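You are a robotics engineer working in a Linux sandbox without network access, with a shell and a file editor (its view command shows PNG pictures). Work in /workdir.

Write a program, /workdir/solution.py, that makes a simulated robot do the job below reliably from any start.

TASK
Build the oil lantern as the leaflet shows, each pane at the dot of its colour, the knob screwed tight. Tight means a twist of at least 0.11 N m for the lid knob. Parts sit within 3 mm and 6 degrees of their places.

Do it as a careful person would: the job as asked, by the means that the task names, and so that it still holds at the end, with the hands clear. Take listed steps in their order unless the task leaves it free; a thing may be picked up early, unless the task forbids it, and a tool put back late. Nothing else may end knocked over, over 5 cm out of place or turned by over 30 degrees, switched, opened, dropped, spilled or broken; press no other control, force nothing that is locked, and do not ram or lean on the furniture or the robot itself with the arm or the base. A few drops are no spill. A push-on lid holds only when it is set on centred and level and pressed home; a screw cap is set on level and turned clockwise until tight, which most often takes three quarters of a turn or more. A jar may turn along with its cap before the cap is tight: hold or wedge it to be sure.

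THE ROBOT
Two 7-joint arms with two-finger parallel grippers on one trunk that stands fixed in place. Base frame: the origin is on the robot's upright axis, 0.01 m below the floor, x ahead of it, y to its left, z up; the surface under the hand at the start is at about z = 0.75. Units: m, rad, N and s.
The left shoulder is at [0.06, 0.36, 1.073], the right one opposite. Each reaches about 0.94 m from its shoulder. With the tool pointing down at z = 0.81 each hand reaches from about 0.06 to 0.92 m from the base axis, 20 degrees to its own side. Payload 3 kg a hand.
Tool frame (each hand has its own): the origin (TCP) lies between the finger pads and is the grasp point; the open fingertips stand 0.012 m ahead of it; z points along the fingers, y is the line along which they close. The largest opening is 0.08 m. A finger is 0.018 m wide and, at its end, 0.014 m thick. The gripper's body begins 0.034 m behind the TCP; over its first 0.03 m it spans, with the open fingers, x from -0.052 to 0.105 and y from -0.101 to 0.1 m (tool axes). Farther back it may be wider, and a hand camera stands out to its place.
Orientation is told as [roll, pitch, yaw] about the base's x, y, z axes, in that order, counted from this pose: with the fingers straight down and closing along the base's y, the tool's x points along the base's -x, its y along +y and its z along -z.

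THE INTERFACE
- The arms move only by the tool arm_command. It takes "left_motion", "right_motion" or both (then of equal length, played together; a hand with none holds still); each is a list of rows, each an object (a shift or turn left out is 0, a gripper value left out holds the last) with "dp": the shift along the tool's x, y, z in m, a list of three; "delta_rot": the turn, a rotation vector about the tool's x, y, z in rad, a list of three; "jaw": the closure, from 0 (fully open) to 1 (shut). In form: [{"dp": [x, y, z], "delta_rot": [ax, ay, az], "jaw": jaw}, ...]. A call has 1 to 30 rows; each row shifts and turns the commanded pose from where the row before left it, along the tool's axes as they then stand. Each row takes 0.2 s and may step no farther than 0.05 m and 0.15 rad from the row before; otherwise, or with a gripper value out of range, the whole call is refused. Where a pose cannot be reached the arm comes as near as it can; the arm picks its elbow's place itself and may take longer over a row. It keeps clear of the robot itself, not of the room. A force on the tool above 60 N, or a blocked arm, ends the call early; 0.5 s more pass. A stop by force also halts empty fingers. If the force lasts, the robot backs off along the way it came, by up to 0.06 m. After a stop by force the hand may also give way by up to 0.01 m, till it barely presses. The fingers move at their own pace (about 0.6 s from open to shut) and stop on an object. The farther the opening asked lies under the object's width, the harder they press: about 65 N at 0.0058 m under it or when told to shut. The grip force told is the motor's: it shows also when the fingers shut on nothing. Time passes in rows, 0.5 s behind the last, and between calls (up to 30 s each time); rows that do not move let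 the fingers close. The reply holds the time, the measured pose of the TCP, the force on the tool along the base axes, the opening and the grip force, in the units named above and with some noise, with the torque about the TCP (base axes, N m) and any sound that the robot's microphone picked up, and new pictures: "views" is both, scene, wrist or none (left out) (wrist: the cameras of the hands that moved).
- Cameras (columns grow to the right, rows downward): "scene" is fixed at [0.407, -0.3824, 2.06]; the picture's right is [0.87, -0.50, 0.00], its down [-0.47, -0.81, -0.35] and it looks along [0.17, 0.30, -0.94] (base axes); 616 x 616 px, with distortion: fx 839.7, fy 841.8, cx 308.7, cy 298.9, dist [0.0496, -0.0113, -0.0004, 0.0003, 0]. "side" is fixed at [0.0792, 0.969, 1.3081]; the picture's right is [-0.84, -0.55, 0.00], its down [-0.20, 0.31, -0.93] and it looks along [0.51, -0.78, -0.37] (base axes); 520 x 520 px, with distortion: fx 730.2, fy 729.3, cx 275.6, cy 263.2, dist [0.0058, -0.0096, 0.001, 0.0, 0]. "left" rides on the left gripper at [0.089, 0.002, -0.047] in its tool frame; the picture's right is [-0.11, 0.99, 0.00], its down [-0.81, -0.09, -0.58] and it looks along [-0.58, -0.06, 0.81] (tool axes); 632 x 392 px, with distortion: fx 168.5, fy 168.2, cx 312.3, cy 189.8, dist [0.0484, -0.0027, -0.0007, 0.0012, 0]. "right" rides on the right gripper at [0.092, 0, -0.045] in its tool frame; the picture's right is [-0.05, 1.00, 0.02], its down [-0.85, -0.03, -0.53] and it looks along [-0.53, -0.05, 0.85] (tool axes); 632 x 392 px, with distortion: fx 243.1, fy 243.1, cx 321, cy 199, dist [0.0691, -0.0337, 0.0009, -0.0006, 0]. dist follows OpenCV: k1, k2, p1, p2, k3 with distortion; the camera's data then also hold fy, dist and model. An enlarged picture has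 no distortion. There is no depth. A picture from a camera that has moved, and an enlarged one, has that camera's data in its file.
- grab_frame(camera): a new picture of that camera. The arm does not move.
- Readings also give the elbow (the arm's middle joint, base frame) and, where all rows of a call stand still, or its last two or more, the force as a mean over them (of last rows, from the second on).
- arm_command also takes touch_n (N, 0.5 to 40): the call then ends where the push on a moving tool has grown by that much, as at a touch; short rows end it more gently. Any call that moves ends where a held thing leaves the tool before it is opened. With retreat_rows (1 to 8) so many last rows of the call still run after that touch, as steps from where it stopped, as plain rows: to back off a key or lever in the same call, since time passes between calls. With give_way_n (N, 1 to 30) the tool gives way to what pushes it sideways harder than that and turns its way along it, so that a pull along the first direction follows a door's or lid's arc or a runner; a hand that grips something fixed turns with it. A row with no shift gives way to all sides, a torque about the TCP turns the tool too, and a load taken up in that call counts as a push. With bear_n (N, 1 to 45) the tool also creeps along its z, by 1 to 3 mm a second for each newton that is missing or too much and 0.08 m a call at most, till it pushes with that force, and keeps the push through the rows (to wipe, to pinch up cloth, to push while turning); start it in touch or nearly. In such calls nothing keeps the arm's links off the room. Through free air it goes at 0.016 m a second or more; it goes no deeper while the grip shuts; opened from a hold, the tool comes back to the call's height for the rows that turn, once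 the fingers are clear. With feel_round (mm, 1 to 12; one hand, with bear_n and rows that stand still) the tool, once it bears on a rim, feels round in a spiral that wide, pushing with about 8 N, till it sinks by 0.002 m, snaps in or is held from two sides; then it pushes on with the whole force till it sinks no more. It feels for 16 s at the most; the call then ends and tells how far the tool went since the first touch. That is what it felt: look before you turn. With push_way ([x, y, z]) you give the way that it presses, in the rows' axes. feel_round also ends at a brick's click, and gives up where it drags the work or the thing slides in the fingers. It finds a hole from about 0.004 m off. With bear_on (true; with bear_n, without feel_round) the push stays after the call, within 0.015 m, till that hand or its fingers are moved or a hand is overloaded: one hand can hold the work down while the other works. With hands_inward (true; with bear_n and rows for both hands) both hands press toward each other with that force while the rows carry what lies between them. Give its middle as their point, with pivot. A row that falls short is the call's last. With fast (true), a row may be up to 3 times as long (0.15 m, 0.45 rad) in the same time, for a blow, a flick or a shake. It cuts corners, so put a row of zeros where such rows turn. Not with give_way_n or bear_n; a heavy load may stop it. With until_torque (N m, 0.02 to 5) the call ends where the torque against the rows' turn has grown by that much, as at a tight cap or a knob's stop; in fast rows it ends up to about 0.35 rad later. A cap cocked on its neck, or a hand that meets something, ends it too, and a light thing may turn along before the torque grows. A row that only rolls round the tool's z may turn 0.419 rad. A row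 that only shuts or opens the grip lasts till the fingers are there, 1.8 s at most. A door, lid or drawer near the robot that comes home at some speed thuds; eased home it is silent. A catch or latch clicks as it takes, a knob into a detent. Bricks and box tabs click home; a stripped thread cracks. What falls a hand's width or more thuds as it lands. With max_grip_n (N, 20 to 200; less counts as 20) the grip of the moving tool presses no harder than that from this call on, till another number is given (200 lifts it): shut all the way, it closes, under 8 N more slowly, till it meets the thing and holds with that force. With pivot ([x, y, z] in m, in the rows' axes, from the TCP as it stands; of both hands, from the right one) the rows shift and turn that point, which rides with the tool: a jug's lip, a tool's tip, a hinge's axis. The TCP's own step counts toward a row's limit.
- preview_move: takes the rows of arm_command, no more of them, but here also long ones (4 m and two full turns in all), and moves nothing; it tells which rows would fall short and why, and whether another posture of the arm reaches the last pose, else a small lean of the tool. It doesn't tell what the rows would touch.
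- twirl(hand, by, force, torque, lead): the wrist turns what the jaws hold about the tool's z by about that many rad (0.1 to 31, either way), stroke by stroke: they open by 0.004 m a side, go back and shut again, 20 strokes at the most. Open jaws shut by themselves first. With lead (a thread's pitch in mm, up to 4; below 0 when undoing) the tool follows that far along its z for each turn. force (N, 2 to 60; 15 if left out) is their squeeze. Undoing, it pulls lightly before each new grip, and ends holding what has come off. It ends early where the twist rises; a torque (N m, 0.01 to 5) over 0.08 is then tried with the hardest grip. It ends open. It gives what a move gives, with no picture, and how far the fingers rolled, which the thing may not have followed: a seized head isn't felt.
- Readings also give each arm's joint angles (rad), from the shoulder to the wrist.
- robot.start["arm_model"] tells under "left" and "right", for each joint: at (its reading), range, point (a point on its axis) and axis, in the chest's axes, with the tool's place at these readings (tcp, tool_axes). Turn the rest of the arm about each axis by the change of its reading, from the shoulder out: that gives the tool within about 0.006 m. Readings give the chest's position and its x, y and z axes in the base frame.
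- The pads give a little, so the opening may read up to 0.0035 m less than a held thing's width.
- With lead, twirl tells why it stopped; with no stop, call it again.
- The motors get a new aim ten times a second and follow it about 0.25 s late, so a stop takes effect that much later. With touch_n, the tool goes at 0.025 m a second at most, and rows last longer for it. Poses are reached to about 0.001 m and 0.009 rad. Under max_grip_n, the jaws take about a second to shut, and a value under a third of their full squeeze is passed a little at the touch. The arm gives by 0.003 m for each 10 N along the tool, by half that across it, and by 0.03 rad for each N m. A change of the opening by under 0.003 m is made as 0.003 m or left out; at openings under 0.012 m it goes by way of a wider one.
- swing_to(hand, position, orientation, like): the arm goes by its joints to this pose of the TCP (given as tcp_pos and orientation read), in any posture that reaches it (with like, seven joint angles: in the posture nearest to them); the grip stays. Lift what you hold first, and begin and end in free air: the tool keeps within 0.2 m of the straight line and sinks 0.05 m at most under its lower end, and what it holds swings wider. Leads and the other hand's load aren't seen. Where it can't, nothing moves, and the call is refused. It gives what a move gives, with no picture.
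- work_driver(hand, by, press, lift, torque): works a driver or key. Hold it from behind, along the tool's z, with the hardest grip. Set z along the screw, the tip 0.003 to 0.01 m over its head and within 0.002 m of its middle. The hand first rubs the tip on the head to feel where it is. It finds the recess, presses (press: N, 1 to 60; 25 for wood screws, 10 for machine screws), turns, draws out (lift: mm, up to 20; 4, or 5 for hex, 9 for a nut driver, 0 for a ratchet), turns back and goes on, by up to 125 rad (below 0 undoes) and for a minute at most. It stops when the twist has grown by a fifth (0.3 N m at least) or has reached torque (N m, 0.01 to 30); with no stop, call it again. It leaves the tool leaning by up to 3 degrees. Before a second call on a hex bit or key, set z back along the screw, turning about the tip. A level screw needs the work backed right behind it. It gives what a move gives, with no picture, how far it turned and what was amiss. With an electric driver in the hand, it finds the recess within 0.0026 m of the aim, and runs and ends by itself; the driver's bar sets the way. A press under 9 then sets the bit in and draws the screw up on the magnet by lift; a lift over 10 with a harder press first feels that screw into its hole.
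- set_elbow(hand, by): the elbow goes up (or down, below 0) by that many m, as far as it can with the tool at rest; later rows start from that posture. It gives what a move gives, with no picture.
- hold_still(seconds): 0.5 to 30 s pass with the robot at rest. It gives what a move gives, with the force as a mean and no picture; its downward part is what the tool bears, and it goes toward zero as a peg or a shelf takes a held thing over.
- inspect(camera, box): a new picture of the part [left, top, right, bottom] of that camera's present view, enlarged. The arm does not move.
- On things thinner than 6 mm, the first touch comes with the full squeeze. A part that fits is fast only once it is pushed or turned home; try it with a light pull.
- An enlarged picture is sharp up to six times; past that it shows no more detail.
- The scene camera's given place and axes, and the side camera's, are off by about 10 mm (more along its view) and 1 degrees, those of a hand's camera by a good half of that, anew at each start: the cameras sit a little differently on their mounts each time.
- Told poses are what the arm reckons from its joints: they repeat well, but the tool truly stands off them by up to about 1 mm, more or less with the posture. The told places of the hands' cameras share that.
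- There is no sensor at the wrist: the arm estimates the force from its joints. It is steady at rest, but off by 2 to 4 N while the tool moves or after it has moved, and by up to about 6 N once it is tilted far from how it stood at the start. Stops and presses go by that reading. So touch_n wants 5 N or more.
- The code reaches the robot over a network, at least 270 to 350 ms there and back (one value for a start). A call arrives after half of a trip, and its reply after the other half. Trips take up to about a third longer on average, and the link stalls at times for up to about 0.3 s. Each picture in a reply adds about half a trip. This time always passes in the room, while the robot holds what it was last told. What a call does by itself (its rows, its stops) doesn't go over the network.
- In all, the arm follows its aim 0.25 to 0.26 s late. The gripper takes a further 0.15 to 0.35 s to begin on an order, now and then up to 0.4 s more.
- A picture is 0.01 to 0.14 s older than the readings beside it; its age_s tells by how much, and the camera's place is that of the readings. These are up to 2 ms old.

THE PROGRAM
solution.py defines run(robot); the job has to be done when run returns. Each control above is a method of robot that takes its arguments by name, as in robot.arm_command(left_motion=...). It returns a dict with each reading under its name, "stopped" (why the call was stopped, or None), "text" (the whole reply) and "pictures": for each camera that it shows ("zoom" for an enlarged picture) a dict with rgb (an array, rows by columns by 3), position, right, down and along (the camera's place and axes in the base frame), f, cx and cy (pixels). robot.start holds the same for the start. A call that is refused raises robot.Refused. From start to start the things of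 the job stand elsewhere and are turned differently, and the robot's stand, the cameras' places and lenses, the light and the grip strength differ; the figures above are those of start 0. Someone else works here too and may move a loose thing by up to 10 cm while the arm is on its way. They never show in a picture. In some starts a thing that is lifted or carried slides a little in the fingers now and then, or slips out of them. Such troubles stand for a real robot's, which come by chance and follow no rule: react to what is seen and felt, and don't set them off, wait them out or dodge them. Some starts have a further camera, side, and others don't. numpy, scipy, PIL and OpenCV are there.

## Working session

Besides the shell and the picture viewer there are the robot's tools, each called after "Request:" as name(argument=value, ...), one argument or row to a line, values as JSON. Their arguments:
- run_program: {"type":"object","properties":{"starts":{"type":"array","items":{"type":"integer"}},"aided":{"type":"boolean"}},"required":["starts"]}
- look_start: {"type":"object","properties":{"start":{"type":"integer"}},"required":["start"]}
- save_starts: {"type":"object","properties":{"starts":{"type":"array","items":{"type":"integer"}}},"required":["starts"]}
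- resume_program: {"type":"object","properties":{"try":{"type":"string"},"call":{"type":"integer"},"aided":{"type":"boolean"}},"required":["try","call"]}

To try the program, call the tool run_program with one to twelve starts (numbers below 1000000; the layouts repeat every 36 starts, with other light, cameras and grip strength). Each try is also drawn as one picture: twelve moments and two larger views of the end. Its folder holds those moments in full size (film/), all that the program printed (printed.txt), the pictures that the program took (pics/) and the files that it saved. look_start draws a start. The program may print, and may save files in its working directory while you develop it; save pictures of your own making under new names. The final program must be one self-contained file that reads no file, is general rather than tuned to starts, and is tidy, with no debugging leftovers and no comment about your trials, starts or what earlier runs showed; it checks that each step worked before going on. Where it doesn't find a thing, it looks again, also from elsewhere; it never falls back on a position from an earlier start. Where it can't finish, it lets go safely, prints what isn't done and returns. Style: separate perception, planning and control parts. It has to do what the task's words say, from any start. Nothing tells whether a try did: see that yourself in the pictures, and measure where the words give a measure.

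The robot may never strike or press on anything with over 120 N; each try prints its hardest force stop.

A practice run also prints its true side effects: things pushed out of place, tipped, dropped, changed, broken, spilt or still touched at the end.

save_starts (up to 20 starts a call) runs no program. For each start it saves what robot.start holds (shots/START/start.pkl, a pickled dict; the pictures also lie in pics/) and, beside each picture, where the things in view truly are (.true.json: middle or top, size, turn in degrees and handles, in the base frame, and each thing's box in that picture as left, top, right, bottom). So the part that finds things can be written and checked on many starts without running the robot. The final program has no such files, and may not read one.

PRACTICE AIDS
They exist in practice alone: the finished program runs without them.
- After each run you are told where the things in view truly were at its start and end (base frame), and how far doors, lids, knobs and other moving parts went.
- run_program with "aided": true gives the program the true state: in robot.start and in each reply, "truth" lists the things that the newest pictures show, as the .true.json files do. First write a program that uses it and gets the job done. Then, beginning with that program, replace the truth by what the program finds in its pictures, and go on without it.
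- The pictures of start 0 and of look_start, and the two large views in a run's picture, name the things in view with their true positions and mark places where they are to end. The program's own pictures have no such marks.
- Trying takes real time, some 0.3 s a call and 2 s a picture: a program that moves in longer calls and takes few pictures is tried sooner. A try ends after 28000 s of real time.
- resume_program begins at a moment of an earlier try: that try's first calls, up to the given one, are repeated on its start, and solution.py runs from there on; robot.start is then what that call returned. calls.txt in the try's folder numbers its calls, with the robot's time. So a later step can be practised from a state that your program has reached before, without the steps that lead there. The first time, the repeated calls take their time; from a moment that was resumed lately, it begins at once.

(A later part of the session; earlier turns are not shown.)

```bash
cd /workdir && ls && wc -l src/*.py && cat src/00* src/10* src/12* src/14*
```

```text
dev
pics
runs
shots
solution.py
src
start0
view
   38 src/00_head.py
  178 src/10_geometry.py
  136 src/12_shape.py
  119 src/14_kit.py
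   68 src/20_view.py
  166 src/22_fit.py
  203 src/24_camera.py
   95 src/26_world.py
  270 src/30_plan.py
  143 src/40_arm.py
  262 src/50_scout.py
  242 src/60_job.py
 1920 total
"""Builds the oil lantern with two arms.

Geometry    poses, and models of the kit's parts
Perception  finds parts by fitting the models' edges to pictures
Planning    arm kinematics, clearance, choice of grips and ways
Control     moves an arm, grips, feels and presses
Job         the leaflet's steps, each checked before the next
"""
import itertools
from collections import namedtuple
from contextlib import contextmanager, suppress

import cv2
import numpy as np
from scipy import ndimage
from scipy.optimize import least_squares, linear_sum_assignment
from scipy.spatial.transform import Rotation

MM = 0.001
DEG = np.pi / 180
SIXTH = np.pi / 3
EX, EY, UP = np.eye(3)
DOWN = np.diag([-1.0, 1.0, -1.0])
HANDS = {"left": 1, "right": -1}


class Trouble(Exception):
    """Something did not work out; the text tells what."""


class Lost(Trouble):
    """A part is not where it was believed to be."""

    def __init__(self, part):
        super().__init__(f"the {part.name} is not where it was")
        self.part = part


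# ---------------------------------------------------------------------------
# Geometry
# ---------------------------------------------------------------------------

def rot(vector):
    return Rotation.from_rotvec(vector).as_matrix()


def rotvec(matrix):
    return Rotation.from_matrix(matrix).as_rotvec()


def norm(vectors):
    return np.linalg.norm(vectors, axis=-1)


def unit(vectors):
    return vectors / np.maximum(norm(vectors), 1e-12)[..., None]


def heading(angle):
    """Level unit vectors at these angles."""
    return np.stack([np.cos(angle), np.sin(angle), np.zeros_like(angle)], axis=-1)


def bearing(vector):
    return np.arctan2(vector[..., 1], vector[..., 0])


def wrap(angle, period=2 * np.pi):
    return (angle + period / 2) % period - period / 2


def level(vector):
    return vector * (1, 1, 0)


class Pose:
    """A frame: its origin p, and its axes as the columns of R."""

    def __init__(self, p=(0, 0, 0), R=None):
        self.p = np.array(p, float)
        self.R = np.eye(3) if R is None else np.array(R, float)

    @classmethod
    def upright(cls, p, yaw=0.0):
        return cls(p, rot(UP * yaw))

    def __matmul__(self, other):
        return Pose(self(other.p), self.R @ other.R)

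    def __call__(self, points):
        return np.asarray(points) @ self.R.T + self.p

    def local(self, points):
        return (np.asarray(points) - self.p) @ self.R

    def inverse(self):
        return Pose(-self.p @ self.R, self.R.T)

    def shifted(self, by):
        return Pose(self.p + by, self.R)

    def turned(self, vector, about=None):
        about = self.p if about is None else about
        turn = rot(vector)
        return Pose(about + turn @ (self.p - about), turn @ self.R)

    def toward(self, other, share):
        turn = rotvec(self.R.T @ other.R)
        return Pose(self.p + share * (other.p - self.p), self.R @ rot(share * turn))

    def angle_to(self, other):
        return norm(rotvec(self.R.T @ other.R))

    @property
    def yaw(self):
        return bearing(self.R[:, 0])

    @property
    def lean(self):
        return np.arccos(np.clip(self.R[2, 2], -1, 1))


def ring(count, radius, start=0.0):
    """Points spaced evenly round a circle, as x and y."""
    return radius * heading(start + np.arange(count) * 2 * np.pi / count)[:, :2]


def line_edge(a, b, step):
    """Points along a straight edge, each with the edge's direction."""
    a, b = np.array(a, float), np.array(b, float)
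    count = max(1, int(norm(b - a) / step))
    shares = (np.arange(count) + 1.0) / (count + 1)
    return np.hstack([a + shares[:, None] * (b - a), np.tile(unit(b - a), (count, 1))])


def circle_edge(centre, radius, step):
    count = max(8, int(2 * np.pi * radius / step))
    angles = np.arange(count) * 2 * np.pi / count
    return np.hstack([centre + radius * heading(angles), heading(angles + np.pi / 2)])


def loop_edge(corners, step):
    return np.vstack([line_edge(a, b, step) for a, b in zip(corners, np.roll(corners, -1, 0))])


def at_height(outline, z):
    return np.column_stack([outline, np.full(len(outline), z)])


def within(outline, points):
    """Which of the plane points lie inside the polygon."""
    x, y = points[..., 0], points[..., 1]
    inside = np.zeros(x.shape, bool)
    for (x0, y0), (x1, y1) in zip(outline, np.roll(outline, -1, 0)):
        if y0 != y1:
            inside ^= ((y0 > y) != (y1 > y)) & (x < x0 + (y - y0) * (x1 - x0) / (y1 - y0))
    return inside


class Lathe:
    """A round solid; its profile of (radius, height) runs from the axis back to the axis.

    The corners listed in smooth show only where they form the outline.
    """

    def __init__(self, profile, step, smooth=(), at=(0, 0, 0)):
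        self.profile, self.step, self.at = np.array(profile, float), step, np.array(at)
        self.rims = {i: circle_edge(UP * z, r, step) for i, (r, z) in enumerate(profile) if r > 0}
        self.smooth = smooth
        self.points = np.vstack(list(self.rims.values()))[:, :3] + at

    def holds(self, points):
        points = points - self.at
        return within(self.profile, np.stack([norm(points[..., :2]) + 1e-6, points[..., 2]], -1))

    def edges(self, eye):
        eye, edges, slopes = eye - self.at, [], np.diff(self.profile, axis=0)
        for i, rim in self.rims.items():
            if i in self.smooth:
                sight = eye - rim[:, :3]
                outward = (sight * unit(level(rim[:, :3]))).sum(1)
                before, after = (dz * outward - dr * sight[:, 2] for dr, dz in slopes[i - 1:i + 1])
                rim = rim[before * after < 0]
            edges.append(rim)
        for (r, z), (dr, dz) in zip(self.profile, slopes):
            cosine = (r + dr * (eye[2] - z) / max(dz, 1e-6)) / max(norm(eye[:2]), 1e-6)
            if dz > self.step and abs(cosine) < 1:
                for way in heading(bearing(eye) + np.array([-1, 1]) * np.arccos(cosine)):
                    foot = way * r + UP * z
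                    edges.append(line_edge(foot, foot + way * dr + UP * dz, self.step))
        return np.vstack(edges) + np.r_[self.at, 0, 0, 0]


class Prism:
    """A polygon in the first two axes of order, drawn out from low to high along the third."""

    def __init__(self, outline, low, high, step, side_step=None, order=(0, 1, 2)):
        self.outline, self.low, self.high = np.array(outline, float), low, high
        self.order = list(order)
        foot, top = at_height(self.outline, low), at_height(self.outline, high)
        lines = [loop_edge(foot, step), loop_edge(top, step)]
        lines += [line_edge(a, b, side_step or step) for a, b in zip(foot, top)]
        back = np.argsort(order)
        self.lines = np.vstack(lines)[:, np.r_[back, back + 3]]
        self.points = np.vstack([self.lines[:, :3], foot[:, back], top[:, back]])

    def holds(self, points):
        points = points[..., self.order]
        inside = (points[..., 2] > self.low) & (points[..., 2] < self.high)
        inside[inside] = within(self.outline, points[inside])
        return inside

    def edges(self, eye):
        return self.lines


class Shape:
    """A model in mm, with its origin on its axis.

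    marks are edges drawn on it; turns tells how often it looks the same in a turn (0: always);
    sure is the share of its edges that a picture has to show for it to count as seen.
    """

    def __init__(self, solids, marks=(), turns=0, sure=0.45):
        self.solids, self.marks, self.turns, self.sure = solids, list(marks), turns, sure
        rims = np.vstack([solid.points for solid in solids])
        self.low, self.high = rims.min(0), rims.max(0)
        self.radius = norm(rims[:, :2]).max()
        self.round = all(isinstance(solid, Lathe) for solid in solids)
        x, y, z = [np.arange(b - 0.1, a, -step) for a, b, step in zip(self.low, self.high, (7, 7, 2))]
        grid = np.stack(np.meshgrid(x, y, z), -1).reshape(-1, len(z), 3)
        solid = self.holds(grid)
        tops = grid[np.arange(len(grid)), solid.argmax(1)][solid.any(1)]
        self.cloud = np.unique(np.vstack([rims, tops]).round(1), axis=0)

    def holds(self, points):
        return np.any([solid.holds(points) for solid in self.solids], axis=0)

    def edges(self, eye):
        return np.vstack([solid.edges(eye) for solid in self.solids] + self.marks)

    def hides(self, points, eye):
        ways = unit(eye - points) + 1e-9
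        bounds = (np.array([self.low, self.high])[:, None] - points) / ways
        near, far = np.maximum(bounds.min(0).max(1), 0.6), bounds.max(0).min(1)
        hidden = (far > near) & (near < norm(eye - points))
        if hidden.any():
            steps = near[hidden, None] + (far - near)[hidden, None] * np.linspace(0, 1, 20) ** 2
            along = points[hidden, None] + ways[hidden, None] * steps[..., None]
            hidden[hidden] = self.holds(along).any(1)
        return hidden


class Part:
    """A thing in the room, loose or in a seat; scale is the length of one unit of its shape."""

    def __init__(self, name, shape, pose=None, scale=MM, seat=None):
        self.name, self.shape, self.pose, self.scale, self.seat = name, shape, pose, scale, seat

    def at(self, pose):
        return Part(self.name, self.shape, pose, self.scale, self.seat)

    @property
    def root(self):
        """The lowest of the things that carry this one."""
        return self.seat.holder.root if self.seat else self

    @property
    def lies(self):
        return self.pose.lean > 30 * DEG

    @property
    def turns(self):
        """How often the part looks the same in a turn about the upright."""
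        return 1 if self.lies else self.shape.turns

    @property
    def radius(self):
        return norm(level(self.cloud - self.middle)).max()

    @property
    def extent(self):
        """How far the part reaches from its middle."""
        return np.hypot(self.shape.radius, (self.shape.high - self.shape.low)[2] / 2) * self.scale

    def point(self, local):
        return self.pose(np.asarray(local) * self.scale)

    def frame(self, local, yaw=0.0):
        return self.pose @ Pose.upright(np.asarray(local) * self.scale, yaw)

    @property
    def cloud(self):
        return self.point(self.shape.cloud)

    @property
    def middle(self):
        return self.point((self.shape.low + self.shape.high) / 2)

    def leanings(self):
        """The part as it is, and leaning as its seat allows."""
        play = self.seat.play if self.seat else 0
        return [self.at(self.pose @ Pose(R=rot(EX * share * play)))
                for share in ((0, 1, -1, 0.5, -0.5) if play else (0,))]

    def hides(self, points, eye):
        local = self.pose.local
        return self.shape.hides(local(points) / self.scale, local(eye) / self.scale)

    def edges(self, eye, others=()):
        """The points and directions of the edges that can be seen from the eye."""
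        edges = self.shape.edges(self.pose.local(eye) / self.scale)
        points, tangents = self.point(edges[:, :3]), edges[:, 3:] @ self.pose.R.T
        sight = unit(self.middle - eye)
        for part in (self, *others):
            if norm(np.cross(part.middle - eye, sight)) < part.extent + self.extent:
                seen = ~part.hides(points, eye)
                points, tangents = points[seen], tangents[seen]
        return points, tangents


def symmetries(turns, fineness=1):
    count = turns or 24 * fineness
    return [Pose(R=rot(UP * 2 * np.pi * k / count)) for k in range(count)]


class Seat:
    """A place for a part in a holder, which it enters from above by depth; lengths in mm.

    turns tells in how many ways round the part fits in (0: any), play how far it may lean in it.
    """

    def __init__(self, holder, place, depth, yaw=0.0, turns=0, play=0.0):
        self.holder, self.place, self.depth = holder, place, depth
        self.yaw, self.turns, self.play = yaw, turns, play

    @classmethod
    def on_table(cls, pose):
        return cls(Part("table", None, pose), 0 * UP, 0, turns=6 if pose.lean > DEG else 0)

    @property
    def pose(self):
        return self.holder.frame(self.place, self.yaw)

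    def nearest(self, pose):
        """Of the poses in which a part sits squarely in the seat, the one nearest to this."""
        return min((self.pose @ turn for turn in symmetries(self.turns, fineness=6)), key=pose.angle_to)

    def holds(self, pose):
        """Whether a part in this pose sits right."""
        return (norm(pose.p - self.pose.p) < 2.6 * MM + 0.06 * self.play
                and pose.angle_to(self.nearest(pose)) < 5 * DEG + self.play)
def oblong(half_x, half_y):
    return np.array([(1, 1), (-1, 1), (-1, -1), (1, -1)]) * (half_x, half_y)


def moved_edge(edge, pose):
    return np.hstack([pose(edge[:, :3]), edge[:, 3:] @ pose.R.T])


def post_outline():
    lobe = np.vstack([[(9.05, -2), (3.85, -2), (3.85, 2), (9.05, 2)], ring(12, 9.27, 45 * DEG)[:2]])
    return np.vstack([lobe @ rot(UP * 2 * SIXTH * k)[:2, :2].T for k in range(3)])


# The kit in mm. Its true size differs from this by a common factor, which is measured.
BASE_TOP, RECESS_FLOOR, POST_HEIGHT, TENON, PANE_HEIGHT = 16.4, 12.0, 80.0, 12.5, 77.0
SOCKETS = at_height(ring(6, 57.85), BASE_TOP)
DOTS = at_height(ring(6, 63.05, SIXTH / 2), BASE_TOP)
RACKED_POSTS = np.array([(x, y, 19.7) for x in (-46.85, 0, 46.85) for y in (-24.35, 24.35)])
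RACKED_PANES = np.array([(0, 33.45 * (k - 2.5), 4.6) for k in range(6)])
HUES = {"red": 0, "orange": 27, "yellow": 54, "green": 125, "blue": 225, "purple": 280}

BASE = Shape(
    [Prism(ring(6, 83.8), 0, BASE_TOP, 6)],
    [circle_edge(UP * BASE_TOP, 27.0, 4)] + [circle_edge(dot, 6.83, 3) for dot in DOTS]
    + [loop_edge(socket + at_height(ring(3, -7.8, bearing(socket)), 0), 3) for socket in SOCKETS],
    turns=6)
DISH = Shape([Lathe([(0, 0), (25.4, 0), (26.03, 0.65), (26.03, 14.9), (23.17, 14.9), (22.64, 3.7),
                     (0, 3.7)], 2.5, smooth=(1, 2))])
CUP = Shape([Lathe([(0, 0), (21, 0), (22.03, 1), (22.03, 22.5), (19, 22.5), (18.4, 3.8), (0, 3.8)],
                   2.5, smooth=(1, 2))])
CANDLE = Shape([Lathe([(0, 0), (16.9, 0), (17.96, 1.1), (17.96, 30.3), (17.34, 31.8), (15.8, 32.4),
                       (0, 32.4)], 2, smooth=(1, 2, 3, 4, 5))])
POST = Shape(
    [Prism(post_outline(), 0, POST_HEIGHT, 1.2, 7), Prism(ring(3, -7.3), -TENON, 0, 1.2),
     Lathe([(0, 80), (2.78, 80), (2.78, 88.5), (1, 92.4), (0, 92.4)], 1.2, smooth=(2,))],
    turns=3, sure=0.33)
PANE = Shape(
    [Prism([(-22.85, 0), (22.85, 0), (24.65, 1.8), (24.65, 75.2), (22.85, 77), (-22.85, 77),
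            (-24.65, 75.2), (-24.65, 1.8)], -1.4, 1.4, 2.5, 0.7, order=(0, 2, 1))],
    turns=2)
CROWN = Shape(
    [Prism(ring(6, 70.9), 0, 10, 5)],
    [circle_edge(UP * 10, 24.6, 3)]
    + [circle_edge(level(socket) + UP * 10, 3.5, 2) for socket in SOCKETS],
    turns=6)
BOWL = Shape([Lathe([(0, 0), (23.3, 0), (23.3, 10.5), (27.06, 10.5), (27.06, 21.7), (21.7, 21.7),
                     (21.7, 3.4), (0, 3.4)], 3)])
LID = Shape(
    [Lathe([(0, 0), (20.7, 0), (20.7, 5.8), (26.07, 5.8), (26.07, 14.9), (19.6, 20.6), (10, 24.2),
            (1.8, 25.2), (1.8, 31.8), (0, 31.8)], 2, smooth=(5, 6))],
    [moved_edge(circle_edge(0, 1.93, 2),
                Pose(R=rot(UP * k * SIXTH / 2)) @ Pose((23.14, 0, 18), rot(EY * 41.5 * DEG)))
     for k in range(12)],
    turns=12)
KNOB = Shape([Lathe([(0, 0), (7.3, 0), (7.3, 3.5), (11.55, 5.6), (11.55, 15.5), (9, 17.3), (0, 18.3)],
                    1.2, smooth=(3, 4, 5))])
POST_RACK = Shape(
    [Prism(oblong(67.9, 44.4), 0, 19.8, 7)], [circle_edge(place, 6.9, 3) for place in RACKED_POSTS],
    turns=2, sure=0.3)
PANE_RACK = Shape(
    [Prism(oblong(31.5, 100.5), 0, 23.4, 6)],
    [line_edge((-31.5, y + side, 23.4), (31.5, y + side, 23.4), 8)
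     for y in RACKED_PANES[:, 1] for side in (-2.3, 2.3)],
    turns=2, sure=0.35)
CARD = Pose(R=rot(-EY * 61 * DEG))
LEAFLET = Shape(
    [Prism([(0, 0), (225, 0), CARD(EX * 305)[::2]], -208, 208, 10, order=(0, 2, 1))], turns=1)
FINGER = Shape([Prism([(-0.5, 13), (15, 13), (15, -8), (27, -22), (27, -40), (-0.5, -40)],
                      -10, 10, 10, order=(1, 2, 0))])

# What a rack holds: the shape, where and how it sits, and its outline as seen from afar.
Stock = namedtuple("Stock", "shape places depth turns play outlines")
STOCKS = {
    POST_RACK: Stock(POST, RACKED_POSTS, TENON, 0, 0, [
        Lathe([(0, 0), (9.2, 0), (9.2, POST_HEIGHT), (0, POST_HEIGHT)], 4, (2,), place)
        for place in RACKED_POSTS]),
    PANE_RACK: Stock(PANE, RACKED_PANES, 19, 2, 5 * DEG, [
        Prism(oblong(24.65, 1.4) + place[:2], 23.4, place[2] + PANE_HEIGHT, 4, 6)
        for place in RACKED_PANES]),
}

# How the parts that cannot stand by themselves come to lie on a level top.
LYING = {
    POST: [Pose((-40, 0, 9), rot(EY * np.pi / 2) @ rot(UP * k * SIXTH / 2)) for k in range(4)],
    PANE: [Pose((0, 38.5, 1.4), rot(EX * np.pi / 2))],
}

# Ways to grip a part: the width between the pads, the height of the fingertips, the play of the open
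# jaws and the shift from the axis (mm); the hand's yaws and pitches (degrees); the force; a cost;
# and whether the fingers are on the very edges that go into a seat.
Pinch = namedtuple("Pinch", "width tips play aside yaws pitches force cost edgewise",
                   defaults=(14, (0, 0), (0,), (-52.5, 52.5), 40, 0, False))
BOTH_WAYS = (0, 180)
OFF_CENTRE = dict(aside=(16, 0), yaws=BOTH_WAYS, cost=6, edgewise=True)
PINCHES = {
    DISH: [Pinch(52.1, 5.6), Pinch(51, 3, **OFF_CENTRE)],
    CUP: [Pinch(43.9, 13.2), Pinch(43, 9, **OFF_CENTRE)],
    CANDLE: [Pinch(35.7, 22)],
    POST: [Pinch(18.4, tips, play=10, yaws=BOTH_WAYS, force=60, cost=cost)
           for tips, cost in ((55, 0), (65, 1.5))],
    PANE: [Pinch(2.8, 58), Pinch(2.8, 66, cost=1.5),
           Pinch(49.3, 64, yaws=(90,), cost=2, edgewise=True)],
    CROWN: [Pinch(37.6, 1.5, play=13, aside=(0, 43), yaws=BOTH_WAYS, force=60)],
    BOWL: [Pinch(54.1, 11.7), Pinch(53, 9, **OFF_CENTRE)],
    LID: [Pinch(52.1, 7.2), Pinch(51, 3, **OFF_CENTRE)],
    KNOB: [Pinch(22.8, 3, force=60)],
}
LYING_PINCHES = {
    POST: [Pinch(18.4, tips, play=10, aside=-2 * heading(yaw * DEG)[:2] * np.sign(pitches[0]),
                 yaws=(yaw,), pitches=pitches, force=60)
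           for tips in (50, 64) for yaw in (0, 30, 60, 90) for pitches in ((45, 90), (-90, -45))],
    PANE: [Pinch(49.3, 59, aside=(0, -sign * lift), yaws=(90,), pitches=(sign * pitch,) * 2, edgewise=True)
           for pitch, lift in ((45, 9), (52.5, 8.5), (60, 7.8), (67.5, 7), (90, 3.8)) for sign in (-1, 1)],
}


def stances(part):
    """The poses in which a loose part rests on a level top at the origin, but for its yaw."""
    return [Pose(pose.p * part.scale, pose.R) for pose in LYING.get(part.shape, [Pose()])]
```

```bash
cd /workdir && cat src/20* src/22* src/24* src/26*
```

```text
# ---------------------------------------------------------------------------
# Perception
# ---------------------------------------------------------------------------

def camera_pose(picture):
    axes = np.column_stack([picture["right"], picture["down"], picture["along"]])
    return Pose(picture["position"], rot(rotvec(axes)))


class View:
    """A picture, with the best known pose of its camera, its white and the fingers in it."""

    def __init__(self, picture, pose, white=(1, 1, 1), fingers=()):
        self.picture, self.pose, self.white, self.fingers = picture, pose, white, fingers
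        self.rgb = np.asarray(picture["rgb"])
        self.size = np.array(self.rgb.shape[1::-1])
        self.focal = np.array([picture["f"], picture.get("fy", picture["f"])])
        self.middle = np.array([picture["cx"], picture["cy"]])
        self.dist = np.array(picture.get("dist", np.zeros(5)), float)
        self.kept = {}

    def project(self, points):
        local = self.pose.local(points)
        flat = local[..., :2] / np.maximum(local[..., 2:], 1e-3)
        if self.dist.any():
            k1, k2, p1, p2, k3 = self.dist
            x, y = flat[..., 0], flat[..., 1]
            r2 = np.minimum(x * x + y * y, 2.5)
            gain = 1 + r2 * (k1 + r2 * (k2 + r2 * k3))
            flat = np.stack([x * gain + 2 * p1 * x * y + p2 * (r2 + 2 * x * x),
                             y * gain + p1 * (r2 + 2 * y * y) + 2 * p2 * x * y], -1)
        return flat * self.focal + self.middle

    def rays(self, pixels):
        flat = (np.array(pixels, float).reshape(-1, 1, 2) - self.middle) / self.focal
        flat = cv2.undistortPoints(flat, np.eye(3), self.dist)[:, 0]
        return unit(at_height(flat, 1.0) @ self.pose.R.T)

    def on_level(self, pixels, z):
        rays = self.rays(pixels)
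        return self.pose.p + rays * (z - self.pose.p[2]) / rays[:, 2:]

    def shows(self, points, margin=3):
        pixels = self.project(points)
        return np.all((pixels > margin) & (pixels < self.size - 1 - margin), axis=-1)

    def pixel_size(self, point):
        """How much of the world one pixel spans at this point."""
        return max(self.pose.local(point)[2], 0.03) / self.focal[0]

    def sample(self, image, points):
        pixels = self.project(points).astype(np.float32)
        grid = pixels.reshape(-1, pixels.shape[-2], 2)
        values = cv2.remap(image, grid, None, cv2.INTER_LINEAR, borderMode=cv2.BORDER_REPLICATE)
        return values.reshape(pixels.shape[:-1] + image.shape[2:])

    def colours(self, points):
        return self.sample(self.rgb, points) / self.white

    def tones(self, blur):
        """The picture's logarithm, smoothed: edges count alike in light and shade."""
        key = ("tones", round(max(blur, 0.7), 1))
        if key not in self.kept:
            tones = np.log(self.rgb.astype(np.float32) + 40)
            self.kept[key] = cv2.GaussianBlur(tones, (0, 0), key[1])


def seen_edges(view, part, others=()):
    points, tangents = part.edges(view.pose.p, (*view.fingers, *others))
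    shown = view.shows(points, 5)
    return points[shown], tangents[shown]


def edge_offsets(view, points, tangents, reach):
    """The way across each model edge, and how far that way the picture has one (else nan)."""
    across = unit(np.cross(tangents, points - view.pose.p))
    pixel = view.pixel_size(points.mean(0))
    reach = max(reach, 3 * pixel)
    step = max(pixel / 2, reach / 40)
    spots = np.arange(-reach, reach + step / 2, step)
    lines = points[:, None] + across[:, None] * spots[:, None]
    tones = view.tones(1.6 * step / pixel)
    profiles = np.mean([view.sample(tones, lines + tangents[:, None] * step * k)
                        for k in (-4, -2, 0, 2, 4)], axis=0)
    slopes = norm(profiles[:, 2:] - profiles[:, :-2])
    before, here, after = slopes[:, :-2], slopes[:, 1:-1], slopes[:, 2:]
    peaks = (here >= before) & (here > after) & (here > 0.025)
    merit = peaks * np.sqrt(here) * np.exp(-(spots[2:-2] / reach) ** 2)
    best = np.arange(len(points)), merit.argmax(1)
    bend = np.minimum(before[best] - 2 * here[best] + after[best], -1e-9)
    offsets = spots[2:-2][best[1]] + step * (before[best] - after[best]) / (2 * bend)
    return across, np.where(peaks.any(1), offsets, np.nan)


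def freedom(shift, turn=(0, 0, 0), axes=np.eye(3)):
    """How far a pose may be off: mm along, and degrees about, each of the axes."""
    return np.kron(np.eye(2), axes) * np.r_[np.multiply(shift, MM), np.multiply(turn, DEG)]


def fit(views, part, free, others=(), pivot=None, reach=2 * MM):
    """The pose near the part's in which its edges best meet those of the pictures."""
    pivot = part.middle if pivot is None else pivot
    state, pose = np.zeros(6), part.pose
    for span in np.geomspace(reach, 0.5 * MM, 5):
        slopes, offsets, floors = [np.zeros((0, 6))], [[]], [[]]
        for view in views:
            points, tangents = seen_edges(view, part.at(pose), others)
            if len(points):
                across, offset = edge_offsets(view, points, tangents, span)
                found = np.isfinite(offset)
                levers = np.cross(points - pivot - (free @ state)[:3], across)
                slopes.append(np.hstack([across, levers])[found] @ free)
                offsets.append(offset[found])
                floors.append(np.full(found.sum(), 0.15 * MM + view.pixel_size(pivot) / 2))
        slopes, offsets, floors = map(np.concatenate, (slopes, offsets, floors))
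        change = np.zeros(6)
        for spread in np.geomspace(span / 2, span / 6, 6):
            misses = (offsets - slopes @ change) / np.maximum(spread, floors)
            weighted = slopes.T / (4 * floors * (1 + misses ** 2)) ** 2
            change = np.linalg.solve(weighted @ slopes + np.eye(6), weighted @ offsets - state)
        state += change
        twist = free @ state
        pose = part.pose.turned(twist[3:], pivot).shifted(twist[:3])
    return pose


def grain(tones, softness):
    """Per pixel, the way in which the picture's edges run, as a vector of the doubled angle."""
    gx, gy = (cv2.Sobel(tones, cv2.CV_32F, *way, scale=1 / 8) for way in ((1, 0), (0, 1)))
    xx, yy, xy = (cv2.transform(g, np.ones((1, 3))) for g in (gx * gx, gy * gy, gx * gy))
    return np.dstack([yy - xx, -2 * xy]) / (xx + yy + softness ** 2)[..., None]


def doubled(ways):
    return heading(2 * bearing(ways))[..., :2]


def support(view, part, others=(), way=None):
    """The share of the part's edges that the picture shows, in their places and directions.

    With a way, the edges count as far as they tell of a shift along it.
    """
    points, tangents = seen_edges(view, part, others)
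    if len(points) < 12:
        return 0.0
    slack = 0.3 * MM + 0.6 * view.pixel_size(part.middle)
    across, offsets = edge_offsets(view, points, tangents, 1.5 * slack)
    offsets = np.nan_to_num(offsets, nan=5 * slack)
    points = points + across * offsets[:, None]
    if "grain" not in view.kept:
        view.kept["grain"] = grain(view.tones(1.2), 0.006)
    ways = doubled(view.project(points + tangents * MM) - view.project(points))
    agreement = (view.sample(view.kept["grain"], points) * ways).sum(1)
    shown = np.maximum(agreement, 0) ** 2 * np.exp(-(offsets / slack) ** 4)
    if way is not None:
        return np.average(shown, weights=abs(across @ way) + 1e-3)
    return shown.sum() / max(len(points), 0.2 * len(part.edges(view.pose.p)[0]))


def spot(view, part, yaws, half, cell, count=1, others=()):
    """The likeliest poses, as (score, pose), of a part shifted level by up to half and turned."""
    eye, middle = view.pose.p, part.middle
    spacing = 2 * cell * (eye[2] - middle[2]) / np.max(half)
    half = np.ceil(np.ones(2) * half / cell).astype(int)
    poses = [part.pose.turned(UP * yaw, middle) for yaw in yaws]
    figures = []
    for pose in poses:
        # Each edge is carried along its line of sight onto the nearest of a few level planes.
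        points, tangents = part.at(pose).edges(eye, others)
        if not len(points):
            return []
        planes = np.round((points[:, 2] - middle[2]) / spacing)
        drop = (middle[2] + planes * spacing - eye[2])[:, None]
        here, ahead = (eye + (p - eye) * drop / (p - eye)[:, 2:]
                       for p in (points, points + tangents * MM))
        weights = np.minimum(norm(ahead - here) / MM, 1)
        figures.append((planes, np.round((here - middle)[:, :2] / cell).astype(int),
                        doubled(ahead - here) * (weights / weights.sum())[:, None]))
    rim = max(np.abs(cells).max() for _, cells, _ in figures)
    x, y = np.meshgrid(*[np.arange(-2 * n, 2 * n + 1) * cell / 2 for n in half + rim])
    tones = view.tones(0.25 * cell / view.pixel_size(middle))
    maps, found = {}, []
    for plane in np.unique(np.concatenate([planes for planes, _, _ in figures])):
        grid = middle + np.dstack([x, y, np.full(x.shape, plane * spacing)])
        ways = grain(view.sample(tones, grid), 0.025) * view.shows(grid)[..., None]
        ways = cv2.GaussianBlur(ways, (0, 0), 1.0)[::2, ::2]
        maps[plane] = ways - cv2.blur(ways, (15, 15))
    for pose, (planes, cells, ways) in zip(poses, figures):
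        scores = 0
        for plane in np.unique(planes):
            kernel, chosen = np.zeros((2 * rim + 1, 2 * rim + 1, 2), np.float32), planes == plane
            np.add.at(kernel, (cells[chosen, 1] + rim, cells[chosen, 0] + rim), ways[chosen])
            scores = scores + cv2.matchTemplate(maps[plane], kernel, cv2.TM_CCORR)
        for _ in range(count):
            _, score, _, place = cv2.minMaxLoc(scores)
            found.append((score, pose.shifted(np.r_[(place - half) * cell, 0])))
            cv2.circle(scores, place, 6, -1, -1)
    return distinct(found, 6 * cell)[:count]


def best(finds):
    return max(finds, key=lambda find: find[0])


def distinct(finds, apart):
    """Finds as (score, pose, ...), best first, without those that lie near a better one."""
    kept = []
    for find in sorted(finds, key=lambda find: -find[0]):
        if all(norm(level(find[1].p - other[1].p)) > apart for other in kept):
            kept.append(find)
    return kept


def yaws_of(part, cell):
    """Turns that cover all of a part's looks, about two cells apart at its rim."""
    if not part.turns:
        return [0.0]
    period = 2 * np.pi / part.turns
    count = int(period * part.radius / cell / 2) + 1
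    return wrap(np.arange(count) * period / count, period)


def chroma(colours):
    """Hue and saturation as a vector."""
    red, green, blue = np.moveaxis(colours, -1, 0)
    opposed = np.stack([red - (green + blue) / 2, (green - blue) * np.sin(SIXTH)], -1)
    return opposed / (colours.max(-1, keepdims=True) + 10)


def name_colours(colours):
    """Gives each of six colours one of the six names."""
    misses = wrap(bearing(chroma(colours))[:, None] - np.array(list(HUES.values())) * DEG)
    return [list(HUES)[k] for k in linear_sum_assignment(misses ** 2)[1]]

class Camera:
    """One of the robot's cameras; fix tells how it truly sits against its told pose."""

    def __init__(self, robot, name, arm=None):
        self.robot, self.name, self.arm = robot, name, arm
        self.first = robot.start["pictures"][name]
        self.mount, self.shots = self.carrier.inverse() @ camera_pose(self.first), 1
        self.fix, self.white = Pose(), np.ones(3)

    @property
    def carrier(self):
        return self.arm.pose if self.arm else Pose()

    @property
    def outlook(self):
        """The present view, for its geometry alone."""
        return View(self.first, self.carrier @ self.mount @ self.fix)

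    def view(self, picture):
        told, fingers = camera_pose(picture), []
        if self.arm:
            self.shots += 1
            self.mount = self.mount.toward(self.carrier.inverse() @ told, 1 / self.shots)
            self.arm.pose = told @ self.mount.inverse()
            pad = Pose(EY * self.arm.width / 2)
            fingers = [Part("finger", FINGER, self.arm.pose @ Pose(R=rot(UP * turn)) @ pad)
                       for turn in (0, np.pi)]
        return View(picture, told @ self.fix, self.white, fingers)

    def frame(self):
        return self.view(self.robot.grab_frame(camera=self.name)["pictures"][self.name])

    def zoom(self, part, margin):
        """An enlarged picture of the part and what lies within the margin round it."""
        outlook = self.outlook
        pixels, rim = outlook.project(part.cloud), margin / outlook.pixel_size(part.middle)
        low = np.clip(pixels.min(0) - rim, 0, outlook.size - 30)
        high = np.clip(pixels.max(0) + rim, low + 30, outlook.size)
        lack = np.maximum(outlook.size / 6 - (high - low), 0) / 2
        box = np.r_[np.maximum(low - lack, 0), np.minimum(high + lack, outlook.size)]
        reply = self.robot.inspect(camera=self.name, box=box.astype(int).tolist())
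        return self.view(reply["pictures"]["zoom"])


class Gauge:
    """Works out the base's size and pose, and how the cameras sit, from sights of the base."""

    BASE_SPREAD = np.array([50 * MM, 50 * MM, 8 * MM, 5 * DEG, 0.06 * MM])
    CAMERA_SPREAD = np.repeat([8 * MM, DEG, 0.6 * MM], 3)

    def __init__(self, base):
        self.guess, self.sights, self.cameras = base.at(base.pose), [], []

    def add(self, camera, view, seen):
        """Takes in the base as it appears in one more view; gives the best estimate so far."""
        self.sights.append((camera, camera_pose(view.picture), view.pose.local(seen.point(DOTS))))
        if camera not in self.cameras:
            self.cameras.append(camera)
        grey = np.median(view.colours(seen.point(at_height(ring(24, 40), BASE_TOP))), axis=0)
        camera.white = view.white * grey / grey.mean()
        state = np.zeros(5 + 9 * len(self.cameras))
        state = least_squares(self.misses, state, method="lm").x
        base, fixes = self.unpack(least_squares(self.misses, state, loss="soft_l1", f_scale=2).x)
        for camera, (_, fix) in fixes.items():
            camera.fix = fix
        return base

    def unpack(self, state):
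        """The base, and for each camera the shift of what carries it and its fix."""
        change = state[:5] * self.BASE_SPREAD
        base = self.guess.at(self.guess.pose.turned(UP * change[3]).shifted(change[:3]))
        base.scale += change[4]
        changes = state[5:].reshape(-1, 9) * self.CAMERA_SPREAD
        return base, {camera: (Pose(change[6:]), Pose(change[:3], rot(change[3:6])))
                      for camera, change in zip(self.cameras, changes)}

    def misses(self, state):
        base, fixes = self.unpack(state)
        misses = [state]
        for camera, told, dots in self.sights:
            shift, fix = fixes[camera]
            expected = unit((shift @ told @ fix).local(base.point(DOTS))) * norm(dots)[:, None]
            misses.append((expected - dots).ravel() / (0.15 * MM))
        return np.concatenate(misses)


def find_leaflet(view, table):
    """The leaflet's pose, by the bare paper between its columns of drawings and by its edges."""
    up, along = np.meshgrid((38, 135, 220), np.linspace(-198, 198, 9))
    spots = CARD(np.dstack([up, along, 0 * up]).reshape(-1, 3)) * MM
    paper = np.repeat(np.arange(9) % 2 == 0, 3)
    x, y = np.meshgrid(np.arange(0.6, 1.15, 0.01), np.arange(-0.5, 0.5, 0.01))
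    feet = np.dstack([x, y, np.full(x.shape, table)]).reshape(-1, 1, 3)
    pale = view.tones(5 * MM / view.pixel_size(feet.mean((0, 1)))).min(2)
    finds = []
    for yaw in np.arange(-45, 46, 3) * DEG:
        points = feet + spots @ rot(UP * yaw).T
        values, shown = view.sample(pale, points), view.shows(points)
        steps = (values[:, 3:] - values[:, :-3]) * np.where(paper[3:], 1, -1)
        scores = (np.tanh(steps / 0.3) * shown[:, 3:] * shown[:, :-3]).mean(1)
        finds.append((scores.max(), Pose.upright(feet[scores.argmax(), 0], yaw)))
    leaflet = Part("leaflet", LEAFLET, best(finds)[1])
    return spot(view, leaflet, np.arange(-5, 6) * DEG, 18 * MM, 3 * MM)[0][1]


def find_clutter(view, table, known):
    """Places on the table at which the picture shows something other than the known parts."""
    x, y = np.meshgrid(np.arange(0.25, 1.05, 2.5 * MM), np.arange(-0.75, 0.75, 2.5 * MM))
    grid = np.dstack([x, y, np.full(x.shape, table)])
    near, far = (np.log(cv2.medianBlur(view.sample(view.rgb, grid), size) + 20.0) for size in (5, 41))
    light = (near - far).mean(2)
    odd = (norm(near - far - light[..., None]) > 0.08) | (light > 0.2) | (light < -0.6)
    bare = np.ones(view.rgb.shape[:2], np.uint8)
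    for part in known:
        swollen = part.cloud + 15 * MM * unit(part.cloud - part.middle)
        cv2.fillConvexPoly(bare, cv2.convexHull(view.project(swollen).astype(np.int32)), 0)
    for finger in view.fingers:
        bare[int(view.project(finger.cloud)[:, 1].min()):] = 0
    steep = unit(view.pose.p - grid)[..., 2] > 0.68
    odd = cv2.morphologyEx(view.sample(bare, grid) * (odd & steep & view.shows(grid)),
                           cv2.MORPH_OPEN, np.ones((3, 3)))
    return grid[::3, ::3][odd[::3, ::3] > 0]


def recognise(view, part, others, half=0.0, turn=0.0):
    """The best fit, as (support, pose), of a part that may be shifted by half and turned by turn."""
    cell = max(view.pixel_size(part.middle), part.radius / 35, half / 25)
    yaws = [yaw for yaw in yaws_of(part, cell) if abs(yaw) <= turn]
    lean = 1.0 if part.seat or part.pose.lean > 3 * DEG else 0.1
    free, finds = freedom((2, 2, 0.7), (lean, lean, 4 if part.turns else 0)), []
    for start in part.leanings():
        places = spot(view, start, yaws, half, cell, 2, (*view.fingers, *others)) if half else []
        for _, pose in [(0, start.pose)] + places:
            pose = fit([view], part.at(pose), free, others, reach=max(1.2 * cell, 1.5 * MM))
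            finds.append((support(view, part.at(pose), others), pose))
        if best(finds)[0] > 0.75:
            break
    return best(finds)


def recognise_from_sides(views, part, others):
    """The best fit to several views, as (support, pose), of a part that may lean or lie raised."""
    free = freedom((4, 4, 5), (8, 8, 5)) * (0.3 if part.seat else 1)
    for reach in (3 * MM, 1.5 * MM) if part.seat else (5 * MM, 2 * MM):
        part = part.at(fit(views, part, free, others, reach=reach))
    nudged = (fit([view], part, freedom((1, 1, 1)), others, reach=1.5 * MM) for view in views)
    scores = sorted(support(view, part.at(pose), others) for view, pose in zip(views, nudged))
    return np.mean(scores[-2:] if part.seat else scores), part.pose


def search(views, part, others, half):
    """Fits, as (support, pose), at the likeliest places for a loose part within half of its own."""
    cell = np.clip(part.radius / 25, 1.2 * MM, 2.5 * MM)
    finds = [find for view in views for find in spot(view, part, yaws_of(part, cell), half, cell, 3)]
    starts = [part.at(pose) for _, pose in distinct(finds, 6 * MM)[:5]]
    finds = [recognise_from_sides(views, start, others) for start in starts]
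    if finds and part.shape is POST:
        # Which end is which, and which face is up, shows only in a close fit.
        post = part.at(best(finds)[1])
        ends = post.pose, post.pose.turned(np.pi * post.pose.R[:, 0], post.middle)
        finds = [recognise_from_sides(views, part.at(end @ turn), others)
                 for end in ends for turn in symmetries(12)[:4]]
    return finds


def recognise_held(view, part, tool, others):
    """The best fit, as (support, pose), of a part that may have slid or swung between the pads."""
    def judged(pose):
        return np.mean([support(view, part.at(pose), others, way) for way in (None, ahead)]), pose

    def fitted(start, free, handicap):
        score, pose = judged(fit([view], part.at(start), free, others, tool.p))
        return score - handicap, pose

    _, across, ahead = tool.R.T
    firm = freedom((0.7, 0.5, 0.7), (0.7, 0.7, 1.5), tool.R)
    loose = freedom((3, 0.5, 3), (0.7, 4, 1.5), tool.R)
    finds = [fitted(part.pose, firm, 0), fitted(part.pose, loose, 0.05)]
    overlap = 12 * MM - tool.local(part.cloud)[:, 2].min()
    slid = [finds[0][1].shifted(ahead * slide) for slide in np.arange(-3 * MM, overlap, MM)]
    slid.sort(key=lambda pose: -support(view, part.at(pose), others, ahead))
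    finds += [fitted(pose, firm, 0.04) for pose in slid[:3]]
    if best(finds)[0] < 0.45:
        for slide, swing in itertools.product(np.arange(0, overlap, 4 * MM), range(-12, 13, 3)):
            start = part.pose.shifted(ahead * slide).turned(across * swing * DEG, tool.p)
            finds.append(fitted(start, loose, 0.15))
    return best(finds)


def tint(view, part, others=()):
    """The colour of what can be seen of a part."""
    points = part.middle + (part.cloud - part.middle) * np.array([0.4, 0.7, 0.9])[:, None, None]
    points = points.reshape(-1, 3)
    for other in (*view.fingers, *others):
        seen = ~other.hides(points, view.pose.p)
        points = points[seen] if seen.any() else points
    return np.median(view.colours(points), axis=0)



def dot_colours(view, base):
    return np.median(view.colours(base.point(DOTS[:, None] + at_height(ring(8, 3.5), 0))), axis=1)

class World:
    """What is known of the room: the table's height, the kit's parts and their seats.

    clutter holds places of other things, mishaps the tool poses at which something went wrong.
    """

    def __init__(self):
        self.table = 0.74
        self.base, self.crown = Part("base", BASE), Part("crown", CROWN)
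        self.dish, self.cup, self.candle = Part("dish", DISH), Part("cup", CUP), Part("candle", CANDLE)
        self.bowl, self.lid, self.knob = Part("bowl", BOWL), Part("lid", LID), Part("knob", KNOB)
        self.post_rack, self.pane_rack = Part("post rack", POST_RACK), Part("pane rack", PANE_RACK)
        self.leaflet = Part("leaflet", LEAFLET)
        self.slots = {rack: [Seat(rack, place, stock.depth, 0, stock.turns, stock.play)
                             for place in stock.places]
                      for rack, stock in zip((self.post_rack, self.pane_rack), STOCKS.values())}
        self.posts = [Part("post", POST, seat=slot) for slot in self.slots[self.post_rack]]
        self.panes = [Part("pane", PANE, seat=slot) for slot in self.slots[self.pane_rack]]
        self.missing = [self.base, self.crown, self.post_rack, self.pane_rack, self.lid, self.cup,
                        self.bowl, self.dish, self.candle, self.knob]
        self.kit = self.missing + self.posts + self.panes
        self.dots, self.clutter, self.mishaps = None, np.zeros((0, 3)), []
        self.resize(1.04 * MM)

    def resize(self, scale):
        for part in self.kit:
            part.scale = scale
            if part.root in self.missing:
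                part.pose = part.seat.pose if part.seat else Pose()

    def others(self, *parts):
        """All that has been found, but for these parts."""
        return [part for part in (*self.kit, self.leaflet)
                if part.pose and part.root not in self.missing and part not in parts]

    def behind_leaflet(self, points):
        """Whether these places lie under the leaflet, or behind the wall that it stands at."""
        back, aside, _ = np.moveaxis(self.leaflet.pose.local(points), -1, 0)
        return back > np.where(abs(aside) < LEAFLET.high[1] * MM, 0, LEAFLET.high[0] * MM)

    def tops_near(self, part):
        """The heights on which the part may come to rest, if it falls about where it is."""
        tops = [self.table]
        for other in self.others(part, self.leaflet, *self.posts, *self.panes):
            top = other.cloud[:, 2].max()
            if norm(level(other.middle - part.middle)) < other.radius + 60 * MM:
                if abs(top - np.array(tops)).min() > 8 * MM:
                    tops.append(top)
        return tops

    def slots_for(self, part):
        return [slot for rack, slots in self.slots.items() for slot in slots
                if STOCKS[rack.shape].shape is part.shape]

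    def load(self, holder):
        return [part for part in self.kit if part.seat and part.seat.holder is holder]

    def free(self, seats):
        return [seat for seat in seats if all(part.seat is not seat for part in self.kit)]

    def move(self, part, pose):
        """Notes a part's new pose; what it carries goes along."""
        for other in self.load(part):
            self.move(other, pose @ part.pose.inverse() @ other.pose)
        part.pose = Pose(pose.p, rot(rotvec(pose.R)))

    def found(self, part, pose, seat=None):
        self.move(part, pose)
        part.seat = seat
        self.missing = [other for other in self.missing if other is not part]

    @contextmanager
    def supposing(self, moves):
        """For a while, has the parts at the seats given with them."""
        before = {part: part.pose for part, _ in moves}
        for part, seat in moves:
            part.pose = seat.pose
        try:
            yield
        finally:
            for part, pose in before.items():
                part.pose = pose

    def looks(self, part):
        """The model to look for, a rack with what it holds, and the parts that may hide it."""
        model = part.at(part.pose)
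        if part not in self.slots:
            return model, self.others(part)
        empty = self.free(self.slots[part])
        filled = [outline for outline, slot in zip(STOCKS[part.shape].outlines, self.slots[part])
                  if slot not in empty]
        model.shape = Shape(part.shape.solids + filled, part.shape.marks, 2, part.shape.sure)
        return model, self.others(part, *self.load(part))
```

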